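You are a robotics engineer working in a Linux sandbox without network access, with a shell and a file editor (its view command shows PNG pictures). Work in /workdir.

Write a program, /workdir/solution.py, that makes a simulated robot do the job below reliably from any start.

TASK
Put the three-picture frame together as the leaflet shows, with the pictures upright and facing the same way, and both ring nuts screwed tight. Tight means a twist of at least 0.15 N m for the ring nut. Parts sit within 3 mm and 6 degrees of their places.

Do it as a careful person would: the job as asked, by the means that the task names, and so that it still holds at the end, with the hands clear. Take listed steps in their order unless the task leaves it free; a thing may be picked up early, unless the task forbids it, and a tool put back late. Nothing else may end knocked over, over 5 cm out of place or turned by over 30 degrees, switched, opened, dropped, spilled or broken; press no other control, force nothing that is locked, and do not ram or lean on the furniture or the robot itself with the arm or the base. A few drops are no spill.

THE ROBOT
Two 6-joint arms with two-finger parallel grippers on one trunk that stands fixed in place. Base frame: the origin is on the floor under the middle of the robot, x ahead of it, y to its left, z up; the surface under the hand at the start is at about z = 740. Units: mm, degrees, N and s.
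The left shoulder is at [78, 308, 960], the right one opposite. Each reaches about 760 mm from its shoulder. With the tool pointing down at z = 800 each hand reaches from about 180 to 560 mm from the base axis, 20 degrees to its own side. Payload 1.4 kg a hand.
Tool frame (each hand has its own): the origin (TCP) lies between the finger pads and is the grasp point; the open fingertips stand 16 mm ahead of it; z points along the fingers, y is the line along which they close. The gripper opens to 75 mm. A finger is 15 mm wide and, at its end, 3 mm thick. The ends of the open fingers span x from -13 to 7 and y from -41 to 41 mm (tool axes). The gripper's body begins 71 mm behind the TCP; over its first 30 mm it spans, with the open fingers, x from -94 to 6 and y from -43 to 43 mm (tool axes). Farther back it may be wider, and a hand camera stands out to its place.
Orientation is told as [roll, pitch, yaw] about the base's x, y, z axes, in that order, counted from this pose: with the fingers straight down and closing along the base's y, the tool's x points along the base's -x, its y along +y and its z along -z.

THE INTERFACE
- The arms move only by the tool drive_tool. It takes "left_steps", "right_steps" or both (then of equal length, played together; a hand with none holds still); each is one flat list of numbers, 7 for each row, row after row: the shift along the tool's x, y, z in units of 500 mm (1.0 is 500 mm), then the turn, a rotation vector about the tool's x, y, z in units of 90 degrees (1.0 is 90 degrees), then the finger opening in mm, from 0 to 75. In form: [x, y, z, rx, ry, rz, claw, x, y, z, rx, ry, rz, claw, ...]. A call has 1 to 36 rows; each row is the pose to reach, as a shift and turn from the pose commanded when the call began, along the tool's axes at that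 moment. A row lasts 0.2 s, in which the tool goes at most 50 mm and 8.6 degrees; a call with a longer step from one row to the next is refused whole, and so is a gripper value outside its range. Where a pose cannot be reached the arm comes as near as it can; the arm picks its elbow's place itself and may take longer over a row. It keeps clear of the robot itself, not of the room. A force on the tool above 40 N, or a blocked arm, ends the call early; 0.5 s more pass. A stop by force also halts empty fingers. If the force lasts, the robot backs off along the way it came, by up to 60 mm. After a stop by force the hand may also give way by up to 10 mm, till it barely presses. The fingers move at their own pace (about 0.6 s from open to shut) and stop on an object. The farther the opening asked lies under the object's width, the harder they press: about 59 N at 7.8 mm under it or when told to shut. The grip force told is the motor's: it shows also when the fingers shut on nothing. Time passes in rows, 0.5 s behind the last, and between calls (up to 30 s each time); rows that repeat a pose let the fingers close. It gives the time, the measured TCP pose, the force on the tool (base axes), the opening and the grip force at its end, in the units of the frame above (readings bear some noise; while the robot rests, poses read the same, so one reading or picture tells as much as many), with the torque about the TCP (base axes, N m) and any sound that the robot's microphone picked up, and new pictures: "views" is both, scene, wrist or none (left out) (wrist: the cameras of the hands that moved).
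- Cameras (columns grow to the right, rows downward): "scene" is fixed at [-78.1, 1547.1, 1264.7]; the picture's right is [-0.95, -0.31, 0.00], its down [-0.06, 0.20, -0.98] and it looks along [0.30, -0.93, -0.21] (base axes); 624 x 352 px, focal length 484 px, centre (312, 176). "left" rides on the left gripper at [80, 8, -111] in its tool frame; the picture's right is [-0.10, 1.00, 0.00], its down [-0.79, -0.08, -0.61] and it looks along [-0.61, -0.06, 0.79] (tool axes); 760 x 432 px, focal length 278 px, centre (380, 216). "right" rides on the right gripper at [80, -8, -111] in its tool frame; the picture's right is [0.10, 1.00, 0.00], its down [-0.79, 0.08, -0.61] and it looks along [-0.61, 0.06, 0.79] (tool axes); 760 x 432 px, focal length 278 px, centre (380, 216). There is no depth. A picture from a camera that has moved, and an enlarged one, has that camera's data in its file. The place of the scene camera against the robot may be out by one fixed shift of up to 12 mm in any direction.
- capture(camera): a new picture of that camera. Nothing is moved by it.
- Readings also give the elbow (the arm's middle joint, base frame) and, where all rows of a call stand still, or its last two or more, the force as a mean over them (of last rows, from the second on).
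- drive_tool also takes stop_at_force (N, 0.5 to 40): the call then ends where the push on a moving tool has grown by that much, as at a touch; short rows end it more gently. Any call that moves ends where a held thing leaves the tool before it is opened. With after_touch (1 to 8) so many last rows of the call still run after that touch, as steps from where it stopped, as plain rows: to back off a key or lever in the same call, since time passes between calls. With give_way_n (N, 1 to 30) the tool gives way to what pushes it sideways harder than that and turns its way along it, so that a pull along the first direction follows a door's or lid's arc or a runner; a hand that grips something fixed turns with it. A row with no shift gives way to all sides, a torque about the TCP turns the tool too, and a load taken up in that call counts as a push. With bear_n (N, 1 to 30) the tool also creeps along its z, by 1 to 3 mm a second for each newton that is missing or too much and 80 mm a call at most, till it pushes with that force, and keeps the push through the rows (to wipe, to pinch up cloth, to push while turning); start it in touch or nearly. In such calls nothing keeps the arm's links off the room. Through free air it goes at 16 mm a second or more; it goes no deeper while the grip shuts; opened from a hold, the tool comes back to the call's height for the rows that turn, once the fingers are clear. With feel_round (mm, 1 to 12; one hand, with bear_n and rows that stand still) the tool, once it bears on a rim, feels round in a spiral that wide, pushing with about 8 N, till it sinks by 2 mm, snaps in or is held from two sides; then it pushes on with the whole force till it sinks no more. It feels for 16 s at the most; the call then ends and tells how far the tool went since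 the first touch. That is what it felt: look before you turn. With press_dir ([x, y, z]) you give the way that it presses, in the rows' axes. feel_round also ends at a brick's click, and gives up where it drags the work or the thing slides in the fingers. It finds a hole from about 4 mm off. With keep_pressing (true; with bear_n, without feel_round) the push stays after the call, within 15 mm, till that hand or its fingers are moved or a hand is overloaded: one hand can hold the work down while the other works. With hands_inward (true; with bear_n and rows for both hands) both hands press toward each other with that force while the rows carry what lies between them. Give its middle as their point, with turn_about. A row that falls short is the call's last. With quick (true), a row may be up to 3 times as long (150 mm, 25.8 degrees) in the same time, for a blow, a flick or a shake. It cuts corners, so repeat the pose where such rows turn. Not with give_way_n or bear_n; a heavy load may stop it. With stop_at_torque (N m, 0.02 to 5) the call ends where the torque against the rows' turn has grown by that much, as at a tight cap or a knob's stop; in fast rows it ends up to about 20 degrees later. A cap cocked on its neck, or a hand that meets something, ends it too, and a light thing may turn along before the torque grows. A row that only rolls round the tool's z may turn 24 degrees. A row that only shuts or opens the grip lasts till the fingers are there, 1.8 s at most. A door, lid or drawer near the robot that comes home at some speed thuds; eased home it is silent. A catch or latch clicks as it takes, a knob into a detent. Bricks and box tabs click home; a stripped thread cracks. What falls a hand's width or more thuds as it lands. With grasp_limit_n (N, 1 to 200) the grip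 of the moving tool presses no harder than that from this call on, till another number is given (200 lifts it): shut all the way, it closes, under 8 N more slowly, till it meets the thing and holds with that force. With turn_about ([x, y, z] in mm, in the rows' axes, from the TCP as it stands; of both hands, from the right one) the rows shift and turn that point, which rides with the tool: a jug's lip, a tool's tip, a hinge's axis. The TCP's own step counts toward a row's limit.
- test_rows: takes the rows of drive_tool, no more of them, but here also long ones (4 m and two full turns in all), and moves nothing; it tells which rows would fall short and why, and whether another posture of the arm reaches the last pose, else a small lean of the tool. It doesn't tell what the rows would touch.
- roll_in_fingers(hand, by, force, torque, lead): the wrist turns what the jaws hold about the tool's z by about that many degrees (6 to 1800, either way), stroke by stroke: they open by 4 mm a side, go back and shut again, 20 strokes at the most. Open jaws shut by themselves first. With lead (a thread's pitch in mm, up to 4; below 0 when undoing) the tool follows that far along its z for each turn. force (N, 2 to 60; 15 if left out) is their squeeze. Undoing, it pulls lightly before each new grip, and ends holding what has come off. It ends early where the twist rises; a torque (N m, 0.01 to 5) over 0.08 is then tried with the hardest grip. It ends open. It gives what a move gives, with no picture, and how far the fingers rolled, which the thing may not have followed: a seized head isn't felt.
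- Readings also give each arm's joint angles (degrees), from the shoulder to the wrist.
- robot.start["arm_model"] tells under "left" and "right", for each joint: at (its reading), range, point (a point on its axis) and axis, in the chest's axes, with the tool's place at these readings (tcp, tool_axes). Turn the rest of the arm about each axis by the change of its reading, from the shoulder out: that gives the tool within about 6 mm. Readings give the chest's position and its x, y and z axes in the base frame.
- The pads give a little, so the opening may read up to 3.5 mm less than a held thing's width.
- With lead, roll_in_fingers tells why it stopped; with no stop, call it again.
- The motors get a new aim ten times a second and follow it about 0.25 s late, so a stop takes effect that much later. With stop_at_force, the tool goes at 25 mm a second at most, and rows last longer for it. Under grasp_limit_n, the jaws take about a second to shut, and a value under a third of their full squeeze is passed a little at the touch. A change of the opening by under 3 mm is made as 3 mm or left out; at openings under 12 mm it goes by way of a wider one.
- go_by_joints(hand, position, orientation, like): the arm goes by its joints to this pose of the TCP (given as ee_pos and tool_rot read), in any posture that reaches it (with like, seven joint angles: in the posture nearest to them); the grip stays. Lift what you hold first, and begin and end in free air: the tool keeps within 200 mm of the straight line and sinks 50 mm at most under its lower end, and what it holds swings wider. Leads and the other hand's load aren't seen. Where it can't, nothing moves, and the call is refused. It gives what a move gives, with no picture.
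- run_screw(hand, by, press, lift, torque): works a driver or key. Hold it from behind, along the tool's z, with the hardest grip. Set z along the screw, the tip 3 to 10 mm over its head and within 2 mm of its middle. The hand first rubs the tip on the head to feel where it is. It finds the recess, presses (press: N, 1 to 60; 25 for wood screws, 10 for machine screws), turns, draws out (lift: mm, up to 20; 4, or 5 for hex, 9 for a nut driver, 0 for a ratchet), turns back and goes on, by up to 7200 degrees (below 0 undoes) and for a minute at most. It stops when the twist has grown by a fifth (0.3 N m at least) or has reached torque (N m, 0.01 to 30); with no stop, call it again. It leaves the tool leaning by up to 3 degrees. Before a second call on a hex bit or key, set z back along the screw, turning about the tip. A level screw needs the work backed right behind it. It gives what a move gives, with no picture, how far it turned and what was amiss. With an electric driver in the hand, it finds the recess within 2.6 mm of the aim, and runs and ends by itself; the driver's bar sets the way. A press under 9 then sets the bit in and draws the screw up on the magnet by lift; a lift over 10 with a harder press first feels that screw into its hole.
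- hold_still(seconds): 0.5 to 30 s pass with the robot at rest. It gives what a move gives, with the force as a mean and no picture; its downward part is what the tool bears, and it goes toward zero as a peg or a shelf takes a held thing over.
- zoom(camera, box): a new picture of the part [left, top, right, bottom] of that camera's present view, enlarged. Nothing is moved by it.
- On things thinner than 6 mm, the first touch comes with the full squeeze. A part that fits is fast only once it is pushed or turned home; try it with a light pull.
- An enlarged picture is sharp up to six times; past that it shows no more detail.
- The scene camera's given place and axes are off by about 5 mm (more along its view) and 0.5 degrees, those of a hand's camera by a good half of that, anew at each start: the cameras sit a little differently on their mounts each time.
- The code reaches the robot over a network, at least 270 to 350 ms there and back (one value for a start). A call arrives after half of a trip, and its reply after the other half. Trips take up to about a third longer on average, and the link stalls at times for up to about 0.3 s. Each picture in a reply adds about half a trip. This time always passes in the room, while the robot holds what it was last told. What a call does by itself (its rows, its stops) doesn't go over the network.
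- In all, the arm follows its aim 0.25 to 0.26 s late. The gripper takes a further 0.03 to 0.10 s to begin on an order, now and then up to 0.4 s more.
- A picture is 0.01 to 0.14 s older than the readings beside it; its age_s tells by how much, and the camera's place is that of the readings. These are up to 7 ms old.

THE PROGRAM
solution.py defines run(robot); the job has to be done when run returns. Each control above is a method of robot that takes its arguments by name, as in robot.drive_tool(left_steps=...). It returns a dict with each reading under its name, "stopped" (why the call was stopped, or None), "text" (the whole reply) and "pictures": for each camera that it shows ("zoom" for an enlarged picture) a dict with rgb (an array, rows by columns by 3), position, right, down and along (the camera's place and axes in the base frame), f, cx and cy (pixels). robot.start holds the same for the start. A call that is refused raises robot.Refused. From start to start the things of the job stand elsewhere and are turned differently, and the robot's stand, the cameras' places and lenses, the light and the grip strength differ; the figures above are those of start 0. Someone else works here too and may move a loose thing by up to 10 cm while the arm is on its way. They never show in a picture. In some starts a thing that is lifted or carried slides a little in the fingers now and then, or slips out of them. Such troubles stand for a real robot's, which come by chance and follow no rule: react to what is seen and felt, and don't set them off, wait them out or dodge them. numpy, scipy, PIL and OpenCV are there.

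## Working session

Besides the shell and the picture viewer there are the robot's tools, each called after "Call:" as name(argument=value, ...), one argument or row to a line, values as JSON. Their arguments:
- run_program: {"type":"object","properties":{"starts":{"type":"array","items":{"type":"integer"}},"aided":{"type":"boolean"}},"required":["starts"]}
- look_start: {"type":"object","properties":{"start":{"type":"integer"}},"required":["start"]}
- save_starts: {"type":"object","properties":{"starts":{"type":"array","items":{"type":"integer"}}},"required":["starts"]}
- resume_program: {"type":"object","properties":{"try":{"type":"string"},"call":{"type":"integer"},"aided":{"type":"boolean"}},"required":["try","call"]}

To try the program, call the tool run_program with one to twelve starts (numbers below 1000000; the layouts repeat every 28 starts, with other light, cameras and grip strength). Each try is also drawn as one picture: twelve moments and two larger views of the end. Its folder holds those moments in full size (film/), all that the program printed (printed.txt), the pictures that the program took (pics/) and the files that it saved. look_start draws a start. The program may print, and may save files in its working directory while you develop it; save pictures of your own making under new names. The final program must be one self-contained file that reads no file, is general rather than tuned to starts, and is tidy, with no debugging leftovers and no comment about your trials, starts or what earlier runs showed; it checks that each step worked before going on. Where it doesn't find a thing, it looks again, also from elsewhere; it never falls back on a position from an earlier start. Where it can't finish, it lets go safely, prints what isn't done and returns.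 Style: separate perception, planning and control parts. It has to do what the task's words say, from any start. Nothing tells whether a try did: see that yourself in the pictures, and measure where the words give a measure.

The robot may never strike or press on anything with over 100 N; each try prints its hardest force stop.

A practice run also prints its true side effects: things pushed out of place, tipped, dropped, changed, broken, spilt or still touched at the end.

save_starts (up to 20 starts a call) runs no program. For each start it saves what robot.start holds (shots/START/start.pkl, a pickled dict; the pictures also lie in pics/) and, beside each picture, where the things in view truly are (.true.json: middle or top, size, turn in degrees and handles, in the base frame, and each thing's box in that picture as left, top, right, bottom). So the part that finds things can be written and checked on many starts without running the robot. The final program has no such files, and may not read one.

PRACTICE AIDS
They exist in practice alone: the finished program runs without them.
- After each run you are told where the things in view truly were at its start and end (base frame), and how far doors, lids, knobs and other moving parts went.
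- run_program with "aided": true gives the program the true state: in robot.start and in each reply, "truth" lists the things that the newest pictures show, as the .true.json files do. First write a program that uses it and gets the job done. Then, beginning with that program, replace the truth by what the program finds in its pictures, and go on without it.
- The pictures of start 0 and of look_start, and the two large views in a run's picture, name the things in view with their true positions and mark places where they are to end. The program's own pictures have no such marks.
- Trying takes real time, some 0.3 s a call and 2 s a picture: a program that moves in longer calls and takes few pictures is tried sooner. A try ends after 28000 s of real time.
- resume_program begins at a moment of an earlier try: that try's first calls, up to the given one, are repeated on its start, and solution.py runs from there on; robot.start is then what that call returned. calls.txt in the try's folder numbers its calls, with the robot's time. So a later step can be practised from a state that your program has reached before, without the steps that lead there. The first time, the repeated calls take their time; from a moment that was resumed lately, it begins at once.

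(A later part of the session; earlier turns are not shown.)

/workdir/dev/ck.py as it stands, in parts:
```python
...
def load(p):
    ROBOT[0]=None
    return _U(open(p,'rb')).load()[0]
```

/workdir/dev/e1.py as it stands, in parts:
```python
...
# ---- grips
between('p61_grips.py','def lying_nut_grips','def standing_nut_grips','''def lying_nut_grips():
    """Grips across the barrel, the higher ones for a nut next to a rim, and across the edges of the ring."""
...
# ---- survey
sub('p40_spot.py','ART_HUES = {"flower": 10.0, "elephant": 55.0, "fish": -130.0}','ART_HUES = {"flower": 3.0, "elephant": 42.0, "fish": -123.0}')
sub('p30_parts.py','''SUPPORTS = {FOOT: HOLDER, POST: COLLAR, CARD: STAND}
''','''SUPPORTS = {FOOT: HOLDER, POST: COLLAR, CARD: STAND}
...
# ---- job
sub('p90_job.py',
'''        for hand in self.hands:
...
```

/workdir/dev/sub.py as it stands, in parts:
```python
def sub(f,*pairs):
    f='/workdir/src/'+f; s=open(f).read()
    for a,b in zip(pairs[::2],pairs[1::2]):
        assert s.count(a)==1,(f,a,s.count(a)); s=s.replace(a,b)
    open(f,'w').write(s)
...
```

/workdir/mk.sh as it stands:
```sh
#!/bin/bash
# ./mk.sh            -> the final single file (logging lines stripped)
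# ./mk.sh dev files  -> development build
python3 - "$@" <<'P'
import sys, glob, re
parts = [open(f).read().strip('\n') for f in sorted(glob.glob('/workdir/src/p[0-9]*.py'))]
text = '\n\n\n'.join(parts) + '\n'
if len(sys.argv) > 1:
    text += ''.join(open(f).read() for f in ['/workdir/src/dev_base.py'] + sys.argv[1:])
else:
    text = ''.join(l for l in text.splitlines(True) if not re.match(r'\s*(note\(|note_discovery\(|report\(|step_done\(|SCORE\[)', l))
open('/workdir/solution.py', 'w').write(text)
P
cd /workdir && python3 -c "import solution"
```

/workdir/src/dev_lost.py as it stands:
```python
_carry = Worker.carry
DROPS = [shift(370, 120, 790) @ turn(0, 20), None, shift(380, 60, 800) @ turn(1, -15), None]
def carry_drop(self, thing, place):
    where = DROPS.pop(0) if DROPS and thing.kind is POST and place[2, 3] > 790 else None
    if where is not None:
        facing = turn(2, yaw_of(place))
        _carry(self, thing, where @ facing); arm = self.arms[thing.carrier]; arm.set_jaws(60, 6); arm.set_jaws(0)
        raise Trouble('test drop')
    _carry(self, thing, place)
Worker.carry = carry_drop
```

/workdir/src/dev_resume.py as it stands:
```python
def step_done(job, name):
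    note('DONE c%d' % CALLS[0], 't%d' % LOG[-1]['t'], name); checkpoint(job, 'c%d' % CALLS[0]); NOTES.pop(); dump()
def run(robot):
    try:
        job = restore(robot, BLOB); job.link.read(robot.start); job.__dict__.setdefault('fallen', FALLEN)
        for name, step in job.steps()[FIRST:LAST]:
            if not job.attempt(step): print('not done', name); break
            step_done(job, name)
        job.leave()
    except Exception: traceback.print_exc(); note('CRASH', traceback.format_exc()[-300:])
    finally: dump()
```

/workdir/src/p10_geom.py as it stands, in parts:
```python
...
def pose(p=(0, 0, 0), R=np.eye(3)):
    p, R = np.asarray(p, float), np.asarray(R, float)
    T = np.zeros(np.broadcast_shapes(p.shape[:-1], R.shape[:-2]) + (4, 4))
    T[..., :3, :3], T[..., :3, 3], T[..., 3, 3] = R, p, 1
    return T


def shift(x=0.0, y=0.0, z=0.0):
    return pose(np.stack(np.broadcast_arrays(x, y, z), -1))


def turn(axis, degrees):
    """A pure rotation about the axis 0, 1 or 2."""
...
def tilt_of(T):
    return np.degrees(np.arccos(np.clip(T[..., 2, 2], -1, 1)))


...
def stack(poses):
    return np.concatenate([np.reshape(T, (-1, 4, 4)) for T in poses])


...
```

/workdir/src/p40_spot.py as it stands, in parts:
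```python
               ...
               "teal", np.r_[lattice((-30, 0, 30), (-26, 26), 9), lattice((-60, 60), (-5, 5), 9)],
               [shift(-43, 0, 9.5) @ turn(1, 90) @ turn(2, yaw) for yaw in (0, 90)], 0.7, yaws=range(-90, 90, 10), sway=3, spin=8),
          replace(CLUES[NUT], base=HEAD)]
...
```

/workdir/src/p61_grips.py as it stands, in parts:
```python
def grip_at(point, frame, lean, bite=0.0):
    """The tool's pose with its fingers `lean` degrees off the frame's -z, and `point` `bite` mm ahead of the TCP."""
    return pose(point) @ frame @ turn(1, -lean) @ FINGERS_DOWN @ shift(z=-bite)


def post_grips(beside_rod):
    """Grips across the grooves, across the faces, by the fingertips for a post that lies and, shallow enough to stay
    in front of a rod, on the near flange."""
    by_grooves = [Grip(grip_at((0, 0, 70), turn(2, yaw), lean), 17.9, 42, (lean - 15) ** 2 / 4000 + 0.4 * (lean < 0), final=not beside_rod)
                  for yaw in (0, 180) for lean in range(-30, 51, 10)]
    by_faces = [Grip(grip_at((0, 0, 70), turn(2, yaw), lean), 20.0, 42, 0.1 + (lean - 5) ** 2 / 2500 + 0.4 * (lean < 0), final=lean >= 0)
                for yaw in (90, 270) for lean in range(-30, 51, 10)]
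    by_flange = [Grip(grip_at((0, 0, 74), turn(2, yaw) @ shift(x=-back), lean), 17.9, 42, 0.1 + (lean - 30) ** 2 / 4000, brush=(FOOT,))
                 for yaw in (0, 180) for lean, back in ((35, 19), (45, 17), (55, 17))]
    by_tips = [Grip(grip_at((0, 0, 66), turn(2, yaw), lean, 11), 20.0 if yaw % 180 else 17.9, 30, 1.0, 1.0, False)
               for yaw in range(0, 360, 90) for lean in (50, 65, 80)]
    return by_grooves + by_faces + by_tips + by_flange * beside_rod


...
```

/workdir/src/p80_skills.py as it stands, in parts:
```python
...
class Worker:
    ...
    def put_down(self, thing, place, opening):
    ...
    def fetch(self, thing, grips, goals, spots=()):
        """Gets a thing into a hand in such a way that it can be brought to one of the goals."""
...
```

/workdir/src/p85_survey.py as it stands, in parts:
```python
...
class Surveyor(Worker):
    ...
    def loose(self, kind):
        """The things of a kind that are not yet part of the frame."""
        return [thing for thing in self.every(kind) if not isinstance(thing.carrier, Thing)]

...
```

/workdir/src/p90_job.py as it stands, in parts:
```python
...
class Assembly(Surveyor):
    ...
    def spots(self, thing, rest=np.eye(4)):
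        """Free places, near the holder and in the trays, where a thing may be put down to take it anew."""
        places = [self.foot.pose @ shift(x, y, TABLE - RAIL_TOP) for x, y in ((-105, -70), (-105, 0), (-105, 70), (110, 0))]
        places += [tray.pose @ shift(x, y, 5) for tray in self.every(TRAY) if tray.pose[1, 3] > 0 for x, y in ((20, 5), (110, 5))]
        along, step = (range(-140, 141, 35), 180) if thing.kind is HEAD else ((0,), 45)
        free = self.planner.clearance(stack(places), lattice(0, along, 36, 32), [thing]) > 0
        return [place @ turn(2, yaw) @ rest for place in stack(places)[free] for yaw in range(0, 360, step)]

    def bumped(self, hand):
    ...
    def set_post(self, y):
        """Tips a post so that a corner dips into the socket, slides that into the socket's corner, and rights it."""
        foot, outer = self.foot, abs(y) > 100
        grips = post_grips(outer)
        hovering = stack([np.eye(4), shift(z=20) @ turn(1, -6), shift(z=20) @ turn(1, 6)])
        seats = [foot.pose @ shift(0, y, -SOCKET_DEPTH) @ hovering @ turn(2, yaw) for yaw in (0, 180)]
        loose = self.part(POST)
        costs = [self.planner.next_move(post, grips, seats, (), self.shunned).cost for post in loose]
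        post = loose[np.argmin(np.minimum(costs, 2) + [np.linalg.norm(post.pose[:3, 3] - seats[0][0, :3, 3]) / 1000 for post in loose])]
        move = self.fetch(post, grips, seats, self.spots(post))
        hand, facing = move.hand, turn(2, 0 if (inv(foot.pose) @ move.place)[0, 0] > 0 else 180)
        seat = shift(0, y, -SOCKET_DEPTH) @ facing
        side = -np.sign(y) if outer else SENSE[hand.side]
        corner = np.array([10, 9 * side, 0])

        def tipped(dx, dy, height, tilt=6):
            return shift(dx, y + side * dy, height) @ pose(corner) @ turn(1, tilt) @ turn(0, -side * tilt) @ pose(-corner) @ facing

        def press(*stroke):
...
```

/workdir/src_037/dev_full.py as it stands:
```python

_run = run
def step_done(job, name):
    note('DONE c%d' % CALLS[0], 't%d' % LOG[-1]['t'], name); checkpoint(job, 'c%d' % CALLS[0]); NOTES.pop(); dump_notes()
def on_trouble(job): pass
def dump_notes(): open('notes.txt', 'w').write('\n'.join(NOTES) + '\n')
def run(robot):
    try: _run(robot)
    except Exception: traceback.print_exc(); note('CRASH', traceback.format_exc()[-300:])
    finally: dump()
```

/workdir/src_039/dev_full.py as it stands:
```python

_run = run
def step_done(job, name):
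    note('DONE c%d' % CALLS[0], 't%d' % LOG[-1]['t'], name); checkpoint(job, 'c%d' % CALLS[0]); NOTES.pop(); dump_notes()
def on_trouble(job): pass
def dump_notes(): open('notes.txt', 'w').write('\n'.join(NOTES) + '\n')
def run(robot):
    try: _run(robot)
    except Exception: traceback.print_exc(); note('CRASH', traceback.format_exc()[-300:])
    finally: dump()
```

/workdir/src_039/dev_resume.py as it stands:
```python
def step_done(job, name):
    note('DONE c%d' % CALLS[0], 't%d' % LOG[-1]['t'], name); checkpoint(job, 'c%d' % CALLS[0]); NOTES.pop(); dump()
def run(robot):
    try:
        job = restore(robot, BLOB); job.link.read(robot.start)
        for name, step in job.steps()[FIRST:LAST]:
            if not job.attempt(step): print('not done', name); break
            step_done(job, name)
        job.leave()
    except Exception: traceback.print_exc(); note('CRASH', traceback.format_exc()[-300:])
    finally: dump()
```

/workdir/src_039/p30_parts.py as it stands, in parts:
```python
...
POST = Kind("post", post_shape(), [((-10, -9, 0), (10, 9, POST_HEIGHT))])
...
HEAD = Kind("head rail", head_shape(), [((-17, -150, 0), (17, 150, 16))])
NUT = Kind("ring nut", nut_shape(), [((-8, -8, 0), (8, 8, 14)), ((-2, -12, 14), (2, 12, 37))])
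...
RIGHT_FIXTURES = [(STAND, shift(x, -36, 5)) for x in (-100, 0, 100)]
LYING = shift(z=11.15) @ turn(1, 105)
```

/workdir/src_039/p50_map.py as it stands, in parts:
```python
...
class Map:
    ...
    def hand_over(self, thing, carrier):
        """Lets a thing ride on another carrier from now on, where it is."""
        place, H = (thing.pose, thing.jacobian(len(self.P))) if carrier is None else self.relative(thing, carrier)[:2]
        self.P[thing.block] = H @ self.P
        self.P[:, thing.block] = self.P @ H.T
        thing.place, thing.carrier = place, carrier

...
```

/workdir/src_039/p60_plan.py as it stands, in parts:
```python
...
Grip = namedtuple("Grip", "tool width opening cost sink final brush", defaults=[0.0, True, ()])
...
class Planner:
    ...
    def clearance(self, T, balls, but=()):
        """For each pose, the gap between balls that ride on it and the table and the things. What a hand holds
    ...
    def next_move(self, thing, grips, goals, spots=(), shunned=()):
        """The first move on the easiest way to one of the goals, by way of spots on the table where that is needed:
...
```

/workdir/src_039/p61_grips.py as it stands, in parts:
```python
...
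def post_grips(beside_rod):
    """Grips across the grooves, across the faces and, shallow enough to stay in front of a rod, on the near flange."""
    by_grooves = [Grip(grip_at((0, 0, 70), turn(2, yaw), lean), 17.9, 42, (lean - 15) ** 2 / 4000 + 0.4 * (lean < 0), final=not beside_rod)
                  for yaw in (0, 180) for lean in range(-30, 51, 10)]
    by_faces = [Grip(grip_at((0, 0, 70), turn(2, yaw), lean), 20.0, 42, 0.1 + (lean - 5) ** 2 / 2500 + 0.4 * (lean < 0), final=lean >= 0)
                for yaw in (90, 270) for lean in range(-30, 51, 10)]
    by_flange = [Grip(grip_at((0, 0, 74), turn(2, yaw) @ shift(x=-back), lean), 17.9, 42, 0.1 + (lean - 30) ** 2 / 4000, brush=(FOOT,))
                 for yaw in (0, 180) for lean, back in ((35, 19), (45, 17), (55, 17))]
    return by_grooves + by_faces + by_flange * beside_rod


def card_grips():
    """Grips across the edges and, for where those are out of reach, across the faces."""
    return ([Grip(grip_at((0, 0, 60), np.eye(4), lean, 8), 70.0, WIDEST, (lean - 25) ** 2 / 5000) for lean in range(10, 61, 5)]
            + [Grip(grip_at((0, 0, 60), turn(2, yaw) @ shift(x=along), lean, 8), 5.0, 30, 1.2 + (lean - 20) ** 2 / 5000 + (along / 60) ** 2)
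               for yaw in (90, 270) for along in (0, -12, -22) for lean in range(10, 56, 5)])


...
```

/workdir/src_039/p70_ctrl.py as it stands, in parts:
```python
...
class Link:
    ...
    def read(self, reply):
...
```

```bash
cd /workdir && python3 - <<'P'
import sys; sys.path.insert(0,'dev')
from sub import *
sub('p61_grips.py',
'''    """Grips across the grooves, across the faces, by the fingertips for a post that lies and, shallow enough to stay
    in front of a rod, on the near flange."""
''','''    """Grips across the grooves, across the faces and, shallow enough to stay in front of a rod, on the near flange."""
''',
'''    by_tips = [Grip(grip_at((0, 0, 66), turn(2, yaw), lean, 11), 20.0 if yaw % 180 else 17.9, 30, 1.0, 1.0, False)
               for yaw in range(0, 360, 90) for lean in (50, 65, 80)]
    return by_grooves + by_faces + by_tips + by_flange * beside_rod
''','''    return by_grooves + by_faces + by_flange * beside_rod


def lying_post_grips():
    """Fingertip grips on a post that lies; those near its top that lean little can stand it up."""
    return [Grip(grip_at((0, 0, z), turn(2, yaw), lean, 11) @ turn(2, spin), 20.0 if yaw % 180 else 17.9, 30, 0.0, 1.0, lean < 70)
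            for yaw in range(0, 360, 90) for z, lean, spin in ((66, 50, 0), (66, 65, 0), (55, 80, 0), (43, 90, 0), (30, 115, 0),
                                                                 (55, 65, 180), (43, 90, 180), (30, 105, 180))]
''')
sub('p30_parts.py','''LYING = shift(z=11.15) @ turn(1, 105)
''','''LYING = shift(z=11.15) @ turn(1, 105)
LYING_POSTS = shift(-43, 0, 9.5) @ turn(1, 90) @ turn(2, np.array([0, 90]))
''')
sub('p40_spot.py','[shift(-43, 0, 9.5) @ turn(1, 90) @ turn(2, yaw) for yaw in (0, 90)], 0.7,','LYING_POSTS, 0.7,')
sub('p90_job.py','''        move = self.fetch(post, grips, seats, self.spots(post))
''','''        if tilt_of(post.pose) > 45:
            rest = LYING_POSTS[round(abs(post.pose[2, 1]))]
            move = self.fetch(post, lying_post_grips(), self.spots(post), self.spots(post, rest))
            self.put_down(post, move.place, move.grip.opening)
        move = self.fetch(post, grips, seats, self.spots(post))
''',
'''        return [place @ turn(2, yaw) @ rest for place in stack(places)[free] for yaw in range(0, 360, step)]
''','''        spots = [place @ turn(2, yaw) @ rest for place in stack(places)[free] for yaw in range(0, 360, step)]
        return [spot for spot in spots if self.planner.clearance(spot[None], thing.kind.balls, [thing])[0] > 1]
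''')
P
./mk.sh src/dev_truth.py src/dev_full.py; cat > dev/t13.py <<'P'
exec(open('dev/ck.py').read())
j=load('runs/039_start33/c168.pkl'); foot=j.foot
post=j.loose(POST)[0]
for r in list(j.world.things):
    if r.carrier is post: j.world.hand_over(r,None)
grips=lying_post_grips()
print(len(j.spots(post)), len(j.spots(post,LYING_POSTS[0])), len(j.spots(j.loose(NUT)[0],LYING)), len(j.spots(j.loose(NUT)[0])), len(j.spots(j.loose(HEAD)[0])))
for x,yy,z in ((324,65,740),(370,-100,740),(560,0,740),(480,300,745),(270,200,740),(560,130,740)):
    row=[]
    for yaw in (-85,-45,0,45,85):
        for roll in (0,1):
            post.place=shift(x,yy,z)@turn(2,yaw)@LYING_POSTS[roll]
            m=j.planner.next_move(post,grips,j.spots(post),j.spots(post,LYING_POSTS[roll]))
            row.append('%.1f%s%d%s'%(m.cost,m.hand.side[0],180-tilt_of(m.grip.tool),'F' if m.final else ''))
    print(x,yy,*row)
P
time python3 dev/t13.py
```

```text
40 40 40 40 4
324 65 0.7l90 0.7l90 0.7l90 0.7l90 0.7l90 0.7l90 0.7l90 0.7l90 0.7l90 0.7l90
370 -100 0.8r65 0.8r65 0.9r115 0.9r115 0.9r115 0.9r115 1.0r115 1.0r115 0.8l65 0.8l65
560 0 3.3r65F 3.3r65F infl50F infl50F infl50F infl50F infl50F infl50F infl50F infl50F
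480 300 0.1l65F 0.1l65F 0.7l90 0.7l90 0.7l90 0.7l90 0.7l90 0.7l90 0.1l65F 0.1l65F
270 200 infl50F infl50F infl50F infl50F infl50F infl50F infl50F infl50F infl50F infl50F
560 130 1.6l115 1.6l115 infl50F infl50F 1.0l115 1.0l115 5.8l90 5.8l90 2.3l65 2.3l65
real	1m19.633s
user	1m19.253s
sys	0m0.049s
```

```bash
cd /workdir && sed -i 's/^DROPS = .*/DROPS = [shift(370, 90, 800) @ turn(1, -15) @ turn(0, 10), None, shift(380, 60, 800) @ turn(1, -15), None]/' src/dev_lost.py && ./mk.sh src/dev_truth.py src/dev_blob.py src/dev_lost.py src/dev_resume.py
```

```text
(no output)
```

Call:
resume_program(
  try="039_start33",
  call=139,
  aided=true,
)

```text
start 33: the program ran to its end; ended at 703 s after 239 calls; force stops 0; side effects: none; picture: runs/045_start33/film.png
truly, at the start (base frame, mm): grooved post middle [345.0, 340.0, 788.0], turned -96.0 degrees; grooved post middle [336.0, 250.0, 788.0], turned -96.0 degrees; grooved post middle [415.0, 332.0, 788.0], turned -96.0 degrees; grooved post middle [405.0, 243.0, 788.0], turned -96.0 degrees; small flower picture middle [447.0, -385.0, 780.0], turned -92.0 degrees; small elephant picture middle [347.0, -382.0, 780.0], turned -92.0 degrees; small fish picture middle [547.0, -388.0, 780.0], turned -92.0 degrees; head rail middle [450.0, -287.0, 753.0], turned -2.0 degrees; ring nut middle [539.0, 260.0, 751.0], turned -100.0 degrees; ring nut middle [590.0, 293.0, 754.0], turned 64.0 degrees; foot rail middle [465.0, -30.0, 815.0], turned -90.0 degrees; frame holder middle [465.0, -30.0, 753.0], turned -90.0 degrees; small picture tray middle [448.0, -349.0, 749.0], turned -92.0 degrees; frame post tray middle [439.0, 279.0, 748.0], turned -96.0 degrees
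truly, at the end (base frame, mm): grooved post middle [466.0, 11.0, 810.0], turned -90.0 degrees; grooved post middle [465.0, -70.0, 810.0], turned 90.0 degrees; grooved post middle [465.0, 92.0, 810.0], turned -88.0 degrees; grooved post middle [465.0, -151.0, 810.0], turned 90.0 degrees; small flower picture middle [447.0, -385.0, 780.0], turned -92.0 degrees; small elephant picture middle [347.0, -382.0, 780.0], turned -92.0 degrees; small fish picture middle [547.0, -388.0, 780.0], turned -92.0 degrees; head rail middle [450.0, -287.0, 753.0], turned -2.0 degrees; ring nut middle [539.0, 260.0, 751.0], turned -100.0 degrees; ring nut middle [589.0, 293.0, 754.0], turned 64.0 degrees; small picture tray middle [448.0, -349.0, 749.0], turned -92.0 degrees; frame post tray middle [439.0, 279.0, 748.0], turned -96.0 degrees
Trouble: test drop.
Trouble: test drop.
```

```bash
cd /workdir && W=150 ./nt 045_start33 | grep -v 'aim\|twist\|nut z\|ORIENT\|picture\|tray\|leaflet\|head rail\|ring nut\|corner' | head -70
```

```text
== 045_start33
move post 0.17 left lean 30 17.90 [464.02 7.02 767.07] True
  near [-0.69 -0.24 0.22 0.25 -0.03 0.16]
take post left miss [0.84 -0.55 0.96 0.42 0.06 -0.29] width 17.30
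TROUBLE c152 test drop
D v29 r post score 1.00  sup [0.95 0.95 0.58] 32 at 343,328 tilt 0 dz -1 true 12
D v44 l post score 1.00  sup [0.82 0.59] 59 at 298,112 tilt 1 dz -8 true 8
move post 0.55 left lean 10 17.90 [461.29 278.22 745.06] False
  near [0.04 0.19 0.19 0.29 -0.02 0.24]
take post left miss [-0.44 -0.57 -0.47 0.22 -0.47 -0.13] width 17.30
put down 5 [0.62 -0.67 -0.80]
move post 0.09 left lean 30 17.90 [463.96 5.87 767.06] True
  near [-0.02 0.58 0.35 -0.03 0.14 0.18]
take post left miss [-0.19 1.54 -0.21 -0.02 -0.07 0.28] width 17.00
  view [0.63 0.01 -0.77] [63.21 306.02 -196.66] q [38.59 49.47 57.10 56.18 108.85 34.14]
  level [-0.24 0.23 -0.30] [-0.03 0.15 -0.39 0.27 -0.07 -0.07]
  PECK c220 [0.75 -0.12 -0.46]
  seen [0.97 0.60 -0.22 0.49 -0.11 -0.51]
SETTLED post True [0.06 0.33 -0.47 -0.15 0.04 0.29] ([466.0, 10.0, 810.0], -90.0, 0)
DONE c228 t411 post 3
move post 0.65 left lean 90 20.00 [389.07 66.30 749.51] False
  near [-1.18 -0.28 0.30 0.01 -0.55 -0.41]
take post left miss [-0.55 0.00 0.34 -0.25 -0.18 -0.41] width 19.20
put down 5 [-0.37 -1.49 -0.88]
move post 0.13 left lean 65 20.00 [357.06 -103.82 740.09] True
  near [0.02 -1.90 -1.74 -0.05 -0.23 -0.07]
take post left miss [-1.60 -0.10 0.14 0.16 -0.32 -0.14] width 19.20
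put down 5 [3.04 -2.30 -0.20]
move post 0.56 right lean 20 17.90 [358.51 36.06 740.01] False
  near [1.24 0.02 0.27 -0.08 -0.02 -0.55]
take post right miss [-0.08 -0.65 -0.90 0.19 -0.03 0.23] width 17.30
put down 5 [1.27 0.49 -0.26]
move post 0.11 left lean 35 17.90 [463.85 86.80 767.03] True
  near [-0.47 -0.37 0.14 0.26 -0.15 0.46]
take post left miss [0.58 -0.17 -0.50 0.22 0.10 -0.20] width 17.00
ROUTE short 3.87
KEY 286 heard thud
TROUBLE c287 test drop
D v128 l post score 1.00  sup [0.73 0.56] 56 at 298,61 tilt 2 dz -6 true 9
move post 0.65 left lean 90 17.90 [390.28 65.88 749.50] False
  near [-0.90 -1.33 -1.21 0.37 -0.54 -0.05]
take post left miss [1.32 0.62 1.10 -0.37 0.16 -0.12] width 17.30
put down 5 [0.02 -0.44 -0.60]
move post 0.11 left lean 65 17.90 [358.01 -104.19 740.11] True
  near [-0.89 -0.58 -0.06 0.14 -0.24 0.18]
take post left miss [-0.56 0.29 0.40 -0.11 -0.46 -0.01] width 17.30
put down 5 [2.43 -2.18 -0.06]
move post 0.11 left lean 35 17.90 [465.10 86.27 767.00] True
  near [0.23 0.55 -0.86 0.10 -0.26 -0.10]
take post left miss [-0.76 1.25 0.55 0.21 0.07 0.20] width 17.30
  view [0.73 -0.00 -0.69] [80.79 271.59 -50.25] q [33.07 30.11 90.57 37.23 110.58 27.43]
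  level [0.17 0.07 0.27] [0.01 0.06 0.16 -0.33 0.06 -0.28]
  PECK c368 [-0.95 2.07 -1.92]
  seen [0.80 -0.11 0.02 0.76 -0.35 -0.21]
SETTLED post True [0.02 0.03 -0.24 -0.08 -0.01 1.10] ([465.0, 92.0, 810.0], -88.0, 0)
DONE c376 t692 post 4
```

```bash
cd /workdir && ./mk.sh src/dev_truth.py src/dev_full.py
```

```text
(no output)
```

Call:
run_program(
  starts=[85,87,88,90,96,98,99,103],
  aided=true,
)

```text
start 85: the program ran to its end; ended at 1803 s after 898 calls; force stops 0; side effects: none; picture: runs/046_start85/film.png
truly, at the start (base frame, mm): grooved post middle [360.0, 314.0, 788.0], turned -94.0 degrees; grooved post middle [354.0, 224.0, 788.0], turned -94.0 degrees; grooved post middle [430.0, 310.0, 788.0], turned -94.0 degrees; grooved post middle [424.0, 220.0, 788.0], turned -94.0 degrees; small flower picture middle [445.0, -453.0, 780.0], turned -85.0 degrees; small elephant picture middle [346.0, -462.0, 780.0], turned -85.0 degrees; small fish picture middle [545.0, -445.0, 780.0], turned -85.0 degrees; head rail middle [437.0, -356.0, 753.0], turned 5.0 degrees; ring nut middle [551.0, 104.0, 746.0], turned 113.0 degrees; ring nut middle [606.0, 214.0, 753.0], turned 155.0 degrees; foot rail middle [465.0, -80.0, 815.0], turned -90.0 degrees; frame holder middle [465.0, -80.0, 753.0], turned -90.0 degrees; frame post tray middle [457.0, 258.0, 748.0], turned -94.0 degrees; small picture tray middle [442.0, -418.0, 749.0], turned -85.0 degrees
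truly, at the end (base frame, mm): grooved post middle [466.0, 41.0, 810.0], turned -90.0 degrees; grooved post middle [465.0, -120.0, 810.0], turned 90.0 degrees; grooved post middle [465.0, -40.0, 810.0], turned -90.0 degrees; grooved post middle [465.0, -201.0, 810.0], turned 90.0 degrees; small flower picture middle [465.0, 0.0, 812.0], turned -90.0 degrees; small elephant picture middle [465.0, -80.0, 812.0], turned -90.0 degrees; small fish picture middle [465.0, -161.0, 812.0], turned -90.0 degrees; head rail middle [465.0, -80.0, 856.0], turned 90.0 degrees; ring nut middle [465.0, -221.0, 882.0], turned -59.0 degrees; ring nut middle [465.0, 61.0, 882.0], turned -68.0 degrees; small picture tray middle [442.0, -418.0, 749.0], turned -85.0 degrees; frame post tray middle [468.0, 256.0, 748.0], turned -93.0 degrees
Trouble: the ring nut is not in the fingers.
Trouble: the left arm was stopped: stopped in row 1 (left hand): the held thing left the tool; the commanded pose is now the measured one.
The frame is put together.

start 87: the program ran to its end; ended at 1804 s after 915 calls; force stops 0; side effects: none; picture: runs/046_start87/film.png
truly, at the start (base frame, mm): grooved post middle [286.0, 301.0, 788.0], turned -75.0 degrees; grooved post middle [310.0, 214.0, 788.0], turned -75.0 degrees; grooved post middle [354.0, 319.0, 788.0], turned -75.0 degrees; grooved post middle [377.0, 232.0, 788.0], turned -75.0 degrees; small flower picture middle [378.0, -449.0, 780.0], turned -92.0 degrees; small elephant picture middle [278.0, -445.0, 780.0], turned -92.0 degrees; small fish picture middle [478.0, -452.0, 780.0], turned -92.0 degrees; head rail middle [381.0, -351.0, 753.0], turned -2.0 degrees; ring nut middle [554.0, 254.0,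 754.0], turned 110.0 degrees; ring nut middle [528.0, 298.0, 751.0], turned -66.0 degrees; foot rail middle [415.0, -80.0, 815.0], turned -90.0 degrees; frame holder middle [415.0, -80.0, 753.0], turned -90.0 degrees; frame post tray middle [396.0, 278.0, 748.0], turned -75.0 degrees; small picture tray middle [379.0, -413.0, 749.0], turned -92.0 degrees
truly, at the end (base frame, mm): grooved post middle [415.0, 42.0, 810.0], turned -89.0 degrees; grooved post middle [416.0, -120.0, 810.0], turned 90.0 degrees; grooved post middle [415.0, -39.0, 810.0], turned -90.0 degrees; grooved post middle [416.0, -201.0, 810.0], turned 90.0 degrees; small flower picture middle [415.0, 1.0, 812.0], turned -90.0 degrees; small elephant picture middle [415.0, -79.0, 812.0], turned -90.0 degrees; small fish picture middle [416.0, -160.0, 812.0], turned -90.0 degrees; head rail middle [415.0, -80.0, 856.0], turned 90.0 degrees; ring nut middle [415.0, -221.0, 882.0], turned -37.0 degrees; ring nut middle [415.0, 61.0, 882.0], turned 38.0 degrees; small picture tray middle [379.0, -413.0, 749.0], turned -92.0 degrees; frame post tray middle [396.0, 278.0, 748.0], turned -75.0 degrees; foot rail middle [415.0, -80.0, 815.0], turned -90.0 degrees
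Trouble: the ring nut is not seen where it should be.
The frame is put together.

start 88: the program ran to its end; ended at 1787 s after 904 calls; force stops 0; side effects: none; picture: runs/046_start88/film.png
truly, at the start (base frame, mm): grooved post middle [377.0, 236.0, 788.0], turned -94.0 degrees; grooved post middle [371.0, 146.0, 788.0], turned -94.0 degrees; grooved post middle [447.0, 231.0, 788.0], turned -94.0 degrees; grooved post middle [441.0, 141.0, 788.0], turned -94.0 degrees; small flower picture middle [471.0, -499.0, 780.0], turned -94.0 degrees; small elephant picture middle [371.0, -492.0, 780.0], turned -94.0 degrees; small fish picture middle [571.0, -506.0, 780.0], turned -94.0 degrees; head rail middle [478.0, -401.0, 753.0], turned -4.0 degrees; ring nut middle [589.0, 130.0, 751.0], turned -65.0 degrees; ring nut middle [572.0, 195.0, 751.0], turned -30.0 degrees; foot rail middle [515.0, -130.0, 815.0], turned -90.0 degrees; frame holder middle [515.0, -130.0, 753.0], turned -90.0 degrees; small picture tray middle [473.0, -463.0, 749.0], turned -94.0 degrees; frame post tray middle [473.0, 179.0, 748.0], turned -94.0 degrees
truly, at the end (base frame, mm): grooved post middle [516.0, -9.0, 810.0], turned -90.0 degrees; grooved post middle [515.0, -90.0, 810.0], turned -90.0 degrees; grooved post middle [515.0, -170.0, 810.0], turned -90.0 degrees; small flower picture middle [516.0, -49.0, 812.0], turned -90.0 degrees; small elephant picture middle [515.0, -130.0, 812.0], turned -90.0 degrees; small fish picture middle [515.0, -211.0, 812.0], turned -90.0 degrees; head rail middle [515.0, -130.0, 856.0], turned 90.0 degrees; ring nut middle [516.0, 11.0, 882.0], turned 13.0 degrees; ring nut middle [515.0, -271.0, 882.0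], turned -52.0 degrees; small picture tray middle [473.0, -463.0, 749.0], turned -94.0 degrees; frame post tray middle [473.0, 179.0, 748.0], turned -94.0 degrees
The frame is put together.

start 90: the program ran to its end; ended at 1711 s after 818 calls; force stops 0; side effects: none; picture: runs/046_start90/film.png
truly, at the start (base frame, mm): grooved post middle [370.0, 390.0, 788.0], turned -90.0 degrees; grooved post middle [370.0, 300.0, 788.0], turned -90.0 degrees; grooved post middle [440.0, 390.0, 788.0], turned -90.0 degrees; grooved post middle [440.0, 300.0, 788.0], turned -90.0 degrees; small flower picture middle [527.0, -349.0, 780.0], turned -90.0 degrees; small elephant picture middle [427.0, -349.0, 780.0], turned -90.0 degrees; small fish picture middle [627.0, -349.0, 780.0], turned -90.0 degrees; head rail middle [526.0, -251.0, 753.0], turned 0.0 degrees; ring nut middle [561.0, 300.0, 751.0], turned 177.0 degrees; ring nut middle [592.0, 348.0, 751.0], turned 8.0 degrees; small picture tray middle [526.0, -313.0, 749.0], turned -90.0 degrees; frame post tray middle [470.0, 340.0, 748.0], turned -90.0 degrees
truly, at the end (base frame, mm): grooved post middle [515.0, 60.0, 810.0], turned -90.0 degrees; grooved post middle [515.0, 141.0, 810.0], turned -89.0 degrees; grooved post middle [515.0, -20.0, 810.0], turned 90.0 degrees; grooved post middle [515.0, -101.0, 810.0], turned 89.0 degrees; small flower picture middle [515.0, 101.0, 812.0], turned -90.0 degrees; small elephant picture middle [515.0, 20.0, 812.0], turned -90.0 degrees; small fish picture middle [515.0, -60.0, 812.0], turned -90.0 degrees; head rail middle [514.0, 20.0, 856.0], turned 90.0 degrees; ring nut middle [515.0, -121.0, 882.0], turned 121.0 degrees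; ring nut middle [515.0, 161.0, 882.0], turned -42.0 degrees; frame post tray middle [469.0, 340.0, 748.0], turned -90.0 degrees; small picture tray middle [526.0, -313.0, 749.0], turned -90.0 degrees
The frame is put together.

start 96: the program ran to its end; ended at 1841 s after 942 calls; force stops 0; side effects: none; picture: runs/046_start96/film.png
truly, at the start (base frame, mm): grooved post middle [392.0, 292.0, 788.0], turned -93.0 degrees; grooved post middle [388.0, 202.0, 788.0], turned -93.0 degrees; grooved post middle [462.0, 288.0, 788.0], turned -93.0 degrees; grooved post middle [458.0, 198.0, 788.0], turned -93.0 degrees; small flower picture middle [493.0, -476.0, 780.0], turned -90.0 degrees; small elephant picture middle [393.0, -477.0, 780.0], turned -90.0 degrees; small fish picture middle [593.0, -476.0, 780.0], turned -90.0 degrees; head rail middle [493.0, -378.0, 753.0], turned 0.0 degrees; ring nut middle [622.0, 203.0, 751.0], turned 82.0 degrees; ring nut middle [637.0, 62.0, 746.0], turned 117.0 degrees; foot rail middle [515.0, -130.0, 815.0], turned -90.0 degrees; frame holder middle [515.0, -130.0, 753.0], turned -90.0 degrees; frame post tray middle [489.0, 237.0, 748.0], turned -93.0 degrees; small picture tray middle [493.0, -440.0, 749.0], turned -90.0 degrees
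truly, at the end (base frame, mm): grooved post middle [516.0, -8.0, 810.0], turned -90.0 degrees; grooved post middle [515.0, -170.0, 810.0], turned -90.0 degrees; grooved post middle [516.0, -89.0, 810.0], turned -90.0 degrees; grooved post middle [515.0, -251.0, 810.0], turned -90.0 degrees; small flower picture middle [516.0, -49.0, 812.0], turned -90.0 degrees; small elephant picture middle [515.0, -130.0, 812.0], turned -90.0 degrees; small fish picture middle [515.0, -210.0, 812.0], turned -90.0 degrees; head rail middle [515.0, -130.0, 856.0], turned 90.0 degrees; ring nut middle [515.0, -271.0, 882.0], turned 45.0 degrees; ring nut middle [516.0, 11.0, 882.0], turned 29.0 degrees; small picture tray middle [493.0, -440.0, 749.0], turned -90.0 degrees; frame post tray middle [489.0, 237.0, 748.0], turned -93.0 degrees
The frame is put together.

start 98: the program ran to its end; ended at 1714 s after 862 calls; force stops 0; side effects: none; picture: runs/046_start98/film.png
truly, at the start (base frame, mm): grooved post middle [346.0, 419.0, 788.0], turned -94.0 degrees; grooved post middle [339.0, 329.0, 788.0], turned -94.0 degrees; grooved post middle [416.0, 413.0, 788.0], turned -94.0 degrees; grooved post middle [409.0, 324.0, 788.0], turned -94.0 degrees; small flower picture middle [448.0, -342.0, 780.0], turned -86.0 degrees; small elephant picture middle [348.0, -350.0, 780.0], turned -86.0 degrees; small fish picture middle [548.0, -334.0, 780.0], turned -86.0 degrees; head rail middle [440.0, -244.0, 753.0], turned 4.0 degrees; ring nut middle [514.0, 356.0, 751.0], turned 161.0 degrees; ring nut middle [633.0, 201.0, 746.0], turned 7.0 degrees; small picture tray middle [445.0, -306.0, 749.0], turned -86.0 degrees; frame post tray middle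 [442.0, 361.0, 748.0], turned -94.0 degrees
truly, at the end (base frame, mm): grooved post middle [465.0, 61.0, 810.0], turned -90.0 degrees; grooved post middle [465.0, 142.0, 810.0], turned 90.0 degrees; grooved post middle [465.0, -20.0, 810.0], turned -90.0 degrees; grooved post middle [465.0, -101.0, 810.0], turned 90.0 degrees; small flower picture middle [465.0, 102.0, 812.0], turned -90.0 degrees; small elephant picture middle [465.0, 21.0, 812.0], turned -90.0 degrees; small fish picture middle [465.0, -60.0, 812.0], turned -90.0 degrees; head rail middle [464.0, 20.0, 856.0], turned 90.0 degrees; ring nut middle [465.0, -120.0, 882.0], turned 99.0 degrees; ring nut middle [465.0, 162.0, 882.0], turned 45.0 degrees; frame post tray middle [442.0, 361.0, 748.0], turned -94.0 degrees; small picture tray middle [445.0, -306.0, 749.0], turned -86.0 degrees
Trouble: the head rail is not in the fingers.
The frame is put together.

start 99: the program ran to its end; ended at 1550 s after 803 calls; force stops 0; side effects: none; picture: runs/046_start99/film.png
truly, at the start (base frame, mm): grooved post middle [307.0, 389.0, 788.0], turned -92.0 degrees; grooved post middle [305.0, 299.0, 788.0], turned -92.0 degrees; grooved post middle [377.0, 387.0, 788.0], turned -92.0 degrees; grooved post middle [375.0, 297.0, 788.0], turned -92.0 degrees; small flower picture middle [405.0, -356.0, 780.0], turned -83.0 degrees; small elephant picture middle [306.0, -369.0, 780.0], turned -83.0 degrees; small fish picture middle [504.0, -343.0, 780.0], turned -83.0 degrees; head rail middle [392.0, -259.0, 753.0], turned 7.0 degrees; ring nut middle [555.0, 331.0, 752.0], turned 172.0 degrees; ring nut middle [522.0, 264.0, 751.0], turned -16.0 degrees; frame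 post tray middle [406.0, 336.0, 748.0], turned -92.0 degrees; small picture tray middle [400.0, -320.0, 749.0], turned -83.0 degrees; foot rail middle [415.0, 20.0, 815.0], turned -90.0 degrees; frame holder middle [415.0, 20.0, 753.0], turned -90.0 degrees
truly, at the end (base frame, mm): grooved post middle [415.0, 61.0, 810.0], turned -90.0 degrees; grooved post middle [415.0, 142.0, 810.0], turned 90.0 degrees; grooved post middle [415.0, -101.0, 810.0], turned 90.0 degrees; grooved post middle [415.0, -20.0, 810.0], turned -90.0 degrees; small flower picture middle [415.0, 102.0, 812.0], turned -90.0 degrees; small elephant picture middle [415.0, 21.0, 812.0], turned -90.0 degrees; small fish picture middle [415.0, -61.0, 812.0], turned -90.0 degrees; head rail middle [415.0, 20.0, 856.0], turned 90.0 degrees; ring nut middle [415.0, 161.0, 882.0], turned 58.0 degrees; ring nut middle [415.0, -121.0, 882.0], turned 46.0 degrees; small picture tray middle [400.0, -320.0, 749.0], turned -83.0 degrees; frame post tray middle [406.0, 336.0, 748.0], turned -92.0 degrees
The frame is put together.

start 103: the program ran to its end; ended at 1686 s after 845 calls; force stops 0; side effects: none; picture: runs/046_start103/film.png
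truly, at the start (base frame, mm): grooved post middle [299.0, 474.0, 788.0], turned -98.0 degrees; grooved post middle [287.0, 384.0, 788.0], turned -98.0 degrees; grooved post middle [368.0, 464.0, 788.0], turned -98.0 degrees; grooved post middle [356.0, 375.0, 788.0], turned -98.0 degrees; small flower picture middle [397.0, -299.0, 780.0], turned -94.0 degrees; small elephant picture middle [298.0, -292.0, 780.0], turned -94.0 degrees; small fish picture middle [497.0, -305.0, 780.0], turned -94.0 degrees; head rail middle [404.0, -201.0, 753.0], turned -4.0 degrees; ring nut middle [509.0, 368.0, 751.0], turned 108.0 degrees; ring nut middle [474.0, 417.0, 751.0], turned 118.0 degrees; small picture tray middle [400.0, -263.0, 749.0], turned -94.0 degrees; frame post tray middle [391.0, 410.0, 748.0], turned -98.0 degrees; foot rail middle [415.0, 70.0, 815.0], turned -90.0 degrees; frame holder middle [415.0, 70.0, 753.0], turned -90.0 degrees
truly, at the end (base frame, mm): grooved post middle [415.0, 111.0, 810.0], turned -90.0 degrees; grooved post middle [415.0, 192.0, 810.0], turned 90.0 degrees; grooved post middle [414.0, -51.0, 810.0], turned -91.0 degrees; grooved post middle [415.0, 30.0, 810.0], turned -90.0 degrees; small flower picture middle [415.0, 152.0, 812.0], turned -90.0 degrees; small elephant picture middle [415.0, 70.0, 812.0], turned -90.0 degrees; small fish picture middle [414.0, -11.0, 812.0], turned -90.0 degrees; head rail middle [414.0, 70.0, 856.0], turned 90.0 degrees; ring nut middle [415.0, 211.0, 882.0], turned 59.0 degrees; ring nut middle [414.0, -71.0, 882.0], turned 35.0 degrees; frame post tray middle [391.0, 410.0, 748.0], turned -98.0 degrees; small picture tray middle [400.0, -263.0, 749.0], turned -94.0 degrees; foot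 rail middle [415.0, 70.0, 815.0], turned -90.0 degrees
Trouble: the right arm has no clear way.
The frame is put together.
```

```bash
cd /workdir && for s in 85 87 98 103; do W=150 ./nt 046_start$s | grep -v 'aim\|twist\|nut z\|ORIENT\|corner\|^D v.*\(tray\|leaflet\|LOST\)' | grep -B7 -A5 'TROUBLE' ; echo; done; grep -h 'KEY' runs/046_*/notes.txt | sort | cut -d' ' -f3- | sort | uniq -c
```

```text
DONE c500 t863 putting on the right ring nut
swing right 100.00 -80.00 10.00
DONE c579 t1113 running down the right ring nut
D v530 l ring nut score 0.66  sup [0.91 0.91 0.91] 50 at 610,205 tilt 27 dz 2 true 10
move ring nut 1.26 left lean 115 17.88 [485.89 262.48 756.14] False
  near [-1.70 -2.00 -0.62 -0.38 0.33 0.03]
take ring nut left miss [-1.76 -4.54 -2.15 0.68 -0.57 -0.47] width 0.00
TROUBLE c590 the ring nut is not in the fingers
D v548 l ring nut score 0.85  sup [0.89 0.89 0.68] 44 at 628,205 tilt 36 dz 1 true 16
D v579 l ring nut score 0.73  sup [0.86 0.85 0.85] 47 at 631,205 tilt 37 dz 1 true 18
move ring nut 1.69 left lean 90 16.00 [375.33 -80.72 751.35] False
  near [0.85 -1.96 1.05 0.40 0.01 0.02]
take ring nut left miss [-0.08 2.78 -2.60 -0.49 -0.08 0.01] width 11.10
STOP 623 stopped in row 1 (left hand): the held thing left the tool; the commanded pose is now the measured one
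TROUBLE c624 the left arm was stopped: stopped in row 1 (left hand): the held thing left the tool; the commanded pose is now the measured one
D v598 l ring nut score 0.86  sup [0.89 0.89 0.89] 45 at 634,205 tilt 31 dz 0 true 19
D v629 l ring nut score 0.72  sup [0.87 0.87 0.87] 50 at 631,208 tilt 32 dz 1 true 15
move ring nut 1.70 left lean 93 16.00 [504.23 259.12 756.18] False
  near [-0.14 -1.04 -0.19 -0.81 -0.01 0.22]
take ring nut left miss [0.31 -1.86 -1.25 0.16 0.04 0.18] width 15.40

put down 5 [-2.14 -0.55 -1.53]
move ring nut 0.33 left lean 73 24.00 [415.49 -220.23 867.93] True
  near [0.31 1.45 -3.16 -0.17 -0.32 -0.67]
take ring nut left miss [-0.16 -0.56 -0.00 0.09 -0.22 -0.18] width 22.80
  view [0.72 -0.69 -0.04] [197.36 183.55 -101.17] q [60.64 39.06 92.27 -22.18 107.56 7.05]
  level [0.01 0.28 -0.42] [0.01 0.13 0.09 -0.42 0.22 0.09]
  PECK c528 [-0.11 0.57 -4.94]
TROUBLE c532 the ring nut is not seen where it should be
SETTLED ring nut True [-0.02 -0.00 -0.21 -0.13 0.32 0.25] ([416.0, -221.0, 887.0], 50.0, 0)
DONE c539 t925 putting on the right ring nut
swing right 105.00 -75.00 10.00
DONE c618 t1175 running down the right ring nut
D v623 l ring nut score 0.69  sup [0.86 0.86 0.86] 51 at 538,304 tilt 3 dz 1 true 13

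  grooves [-0.33 -5.94 -19.93] [0.09 5.43 -20.39] [-0.09 -0.11] [-0.19 0.28]
card in [0.22 0.37 55.82 -0.37 0.32 -0.06]
SETTLED picture True [0.02 0.00 0.18 0.01 0.02 -0.23] None
DONE c338 t576 picture 3
move head rail 0.60 right lean 35 34.00 [460.46 16.64 846.96] True
  near [1.52 -0.47 -0.97 0.15 0.21 0.08]
take head rail right miss [-1.79 -0.11 -2.85 0.18 -0.11 0.11] width 0.00
TROUBLE c347 the head rail is not in the fingers
D v430 l head rail score 0.95  sup [0.92 0.92 0.92] 58 at 444,-272 tilt 1 dz -1 true 2
D v432 l ring nut score 0.92  sup [0.87 0.87 0.87] 42 at 508,346 tilt 0 dz -1 true 12
D v433 l ring nut score 0.71  sup [0.86 0.86 0.86] 44 at 619,205 tilt 0 dz -7 true 15
move head rail 1.24 right lean 30 34.00 [460.41 17.14 846.98] True
  near [-0.97 0.08 -0.30 0.00 0.02 -0.07]

  level [0.72 0.27 -0.15] [-0.13 -0.08 -0.12 -0.28 0.12 -0.23]
  PECK c561 [-0.51 0.12 -4.35]
  nut at [-0.25 0.68 -4.47 2.51 0.95 0.32]
SETTLED ring nut True [-0.01 0.06 0.19 -0.45 -1.18 2.95] ([415.0, 211.0, 887.0], 136.0, 0)
DONE c566 t1106 putting on the left ring nut
swing left 75.00 -105.00 10.00
ROUTE short 12.69
TROUBLE c566 the right arm has no clear way
swing left 80.00 -100.00 10.00
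DONE c747 t1520 tightening the left ring nut
swing right 125.00 -55.00 10.00
DONE c844 t1681 tightening the right ring nut

      1 left hand out of reach, approached as far as the arm can row 1 (row 1: the arm can't take that pose from this posture; short by 0.0 mm and 3.0 degrees)
```

```bash
cd /workdir && ls && cat mk.sh && wc -l src/*.py
```

```text
blob.sh
dev
dump.py
k0.py
lib0.py
mk.sh
mont.py
nt
pics
runs
shots
solution.py
src
src_030
src_033
src_034
src_035
src_037
src_039
start0
t.py
view
#!/bin/bash
# ./mk.sh            -> the final single file (logging lines stripped)
# ./mk.sh dev files  -> development build
python3 - "$@" <<'P'
import sys, glob, re
parts = [open(f).read().strip('\n') for f in sorted(glob.glob('/workdir/src/p[0-9]*.py'))]
text = '\n\n\n'.join(parts) + '\n'
if len(sys.argv) > 1:
    text += ''.join(open(f).read() for f in ['/workdir/src/dev_base.py'] + sys.argv[1:])
else:
    text = ''.join(l for l in text.splitlines(True) if not re.match(r'\s*(note\(|note_discovery\(|report\(|step_done\(|SCORE\[)', l))
open('/workdir/solution.py', 'w').write(text)
P
cd /workdir && python3 -c "import solution"
    35 src/dev_base.py
     2 src/dev_blob.py
    19 src/dev_collect.py
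    10 src/dev_full.py
    20 src/dev_ik.py
    18 src/dev_j.py
    10 src/dev_lost.py
    11 src/dev_nut.py
    43 src/dev_post.py
     2 src/dev_posts.py
    16 src/dev_probe.py
     6 src/dev_prof.py
    11 src/dev_resume.py
     8 src/dev_survey.py
    79 src/dev_truth.py
    55 src/off.py
   231 src/p10_geom.py
   263 src/p20_fit.py
   163 src/p30_parts.py
   122 src/p40_spot.py
   226 src/p50_map.py
   223 src/p60_plan.py
    79 src/p61_grips.py
   161 src/p70_ctrl.py
   233 src/p80_skills.py
   157 src/p85_survey.py
   458 src/p90_job.py
     8 src/p99_run.py
  2669 total
```

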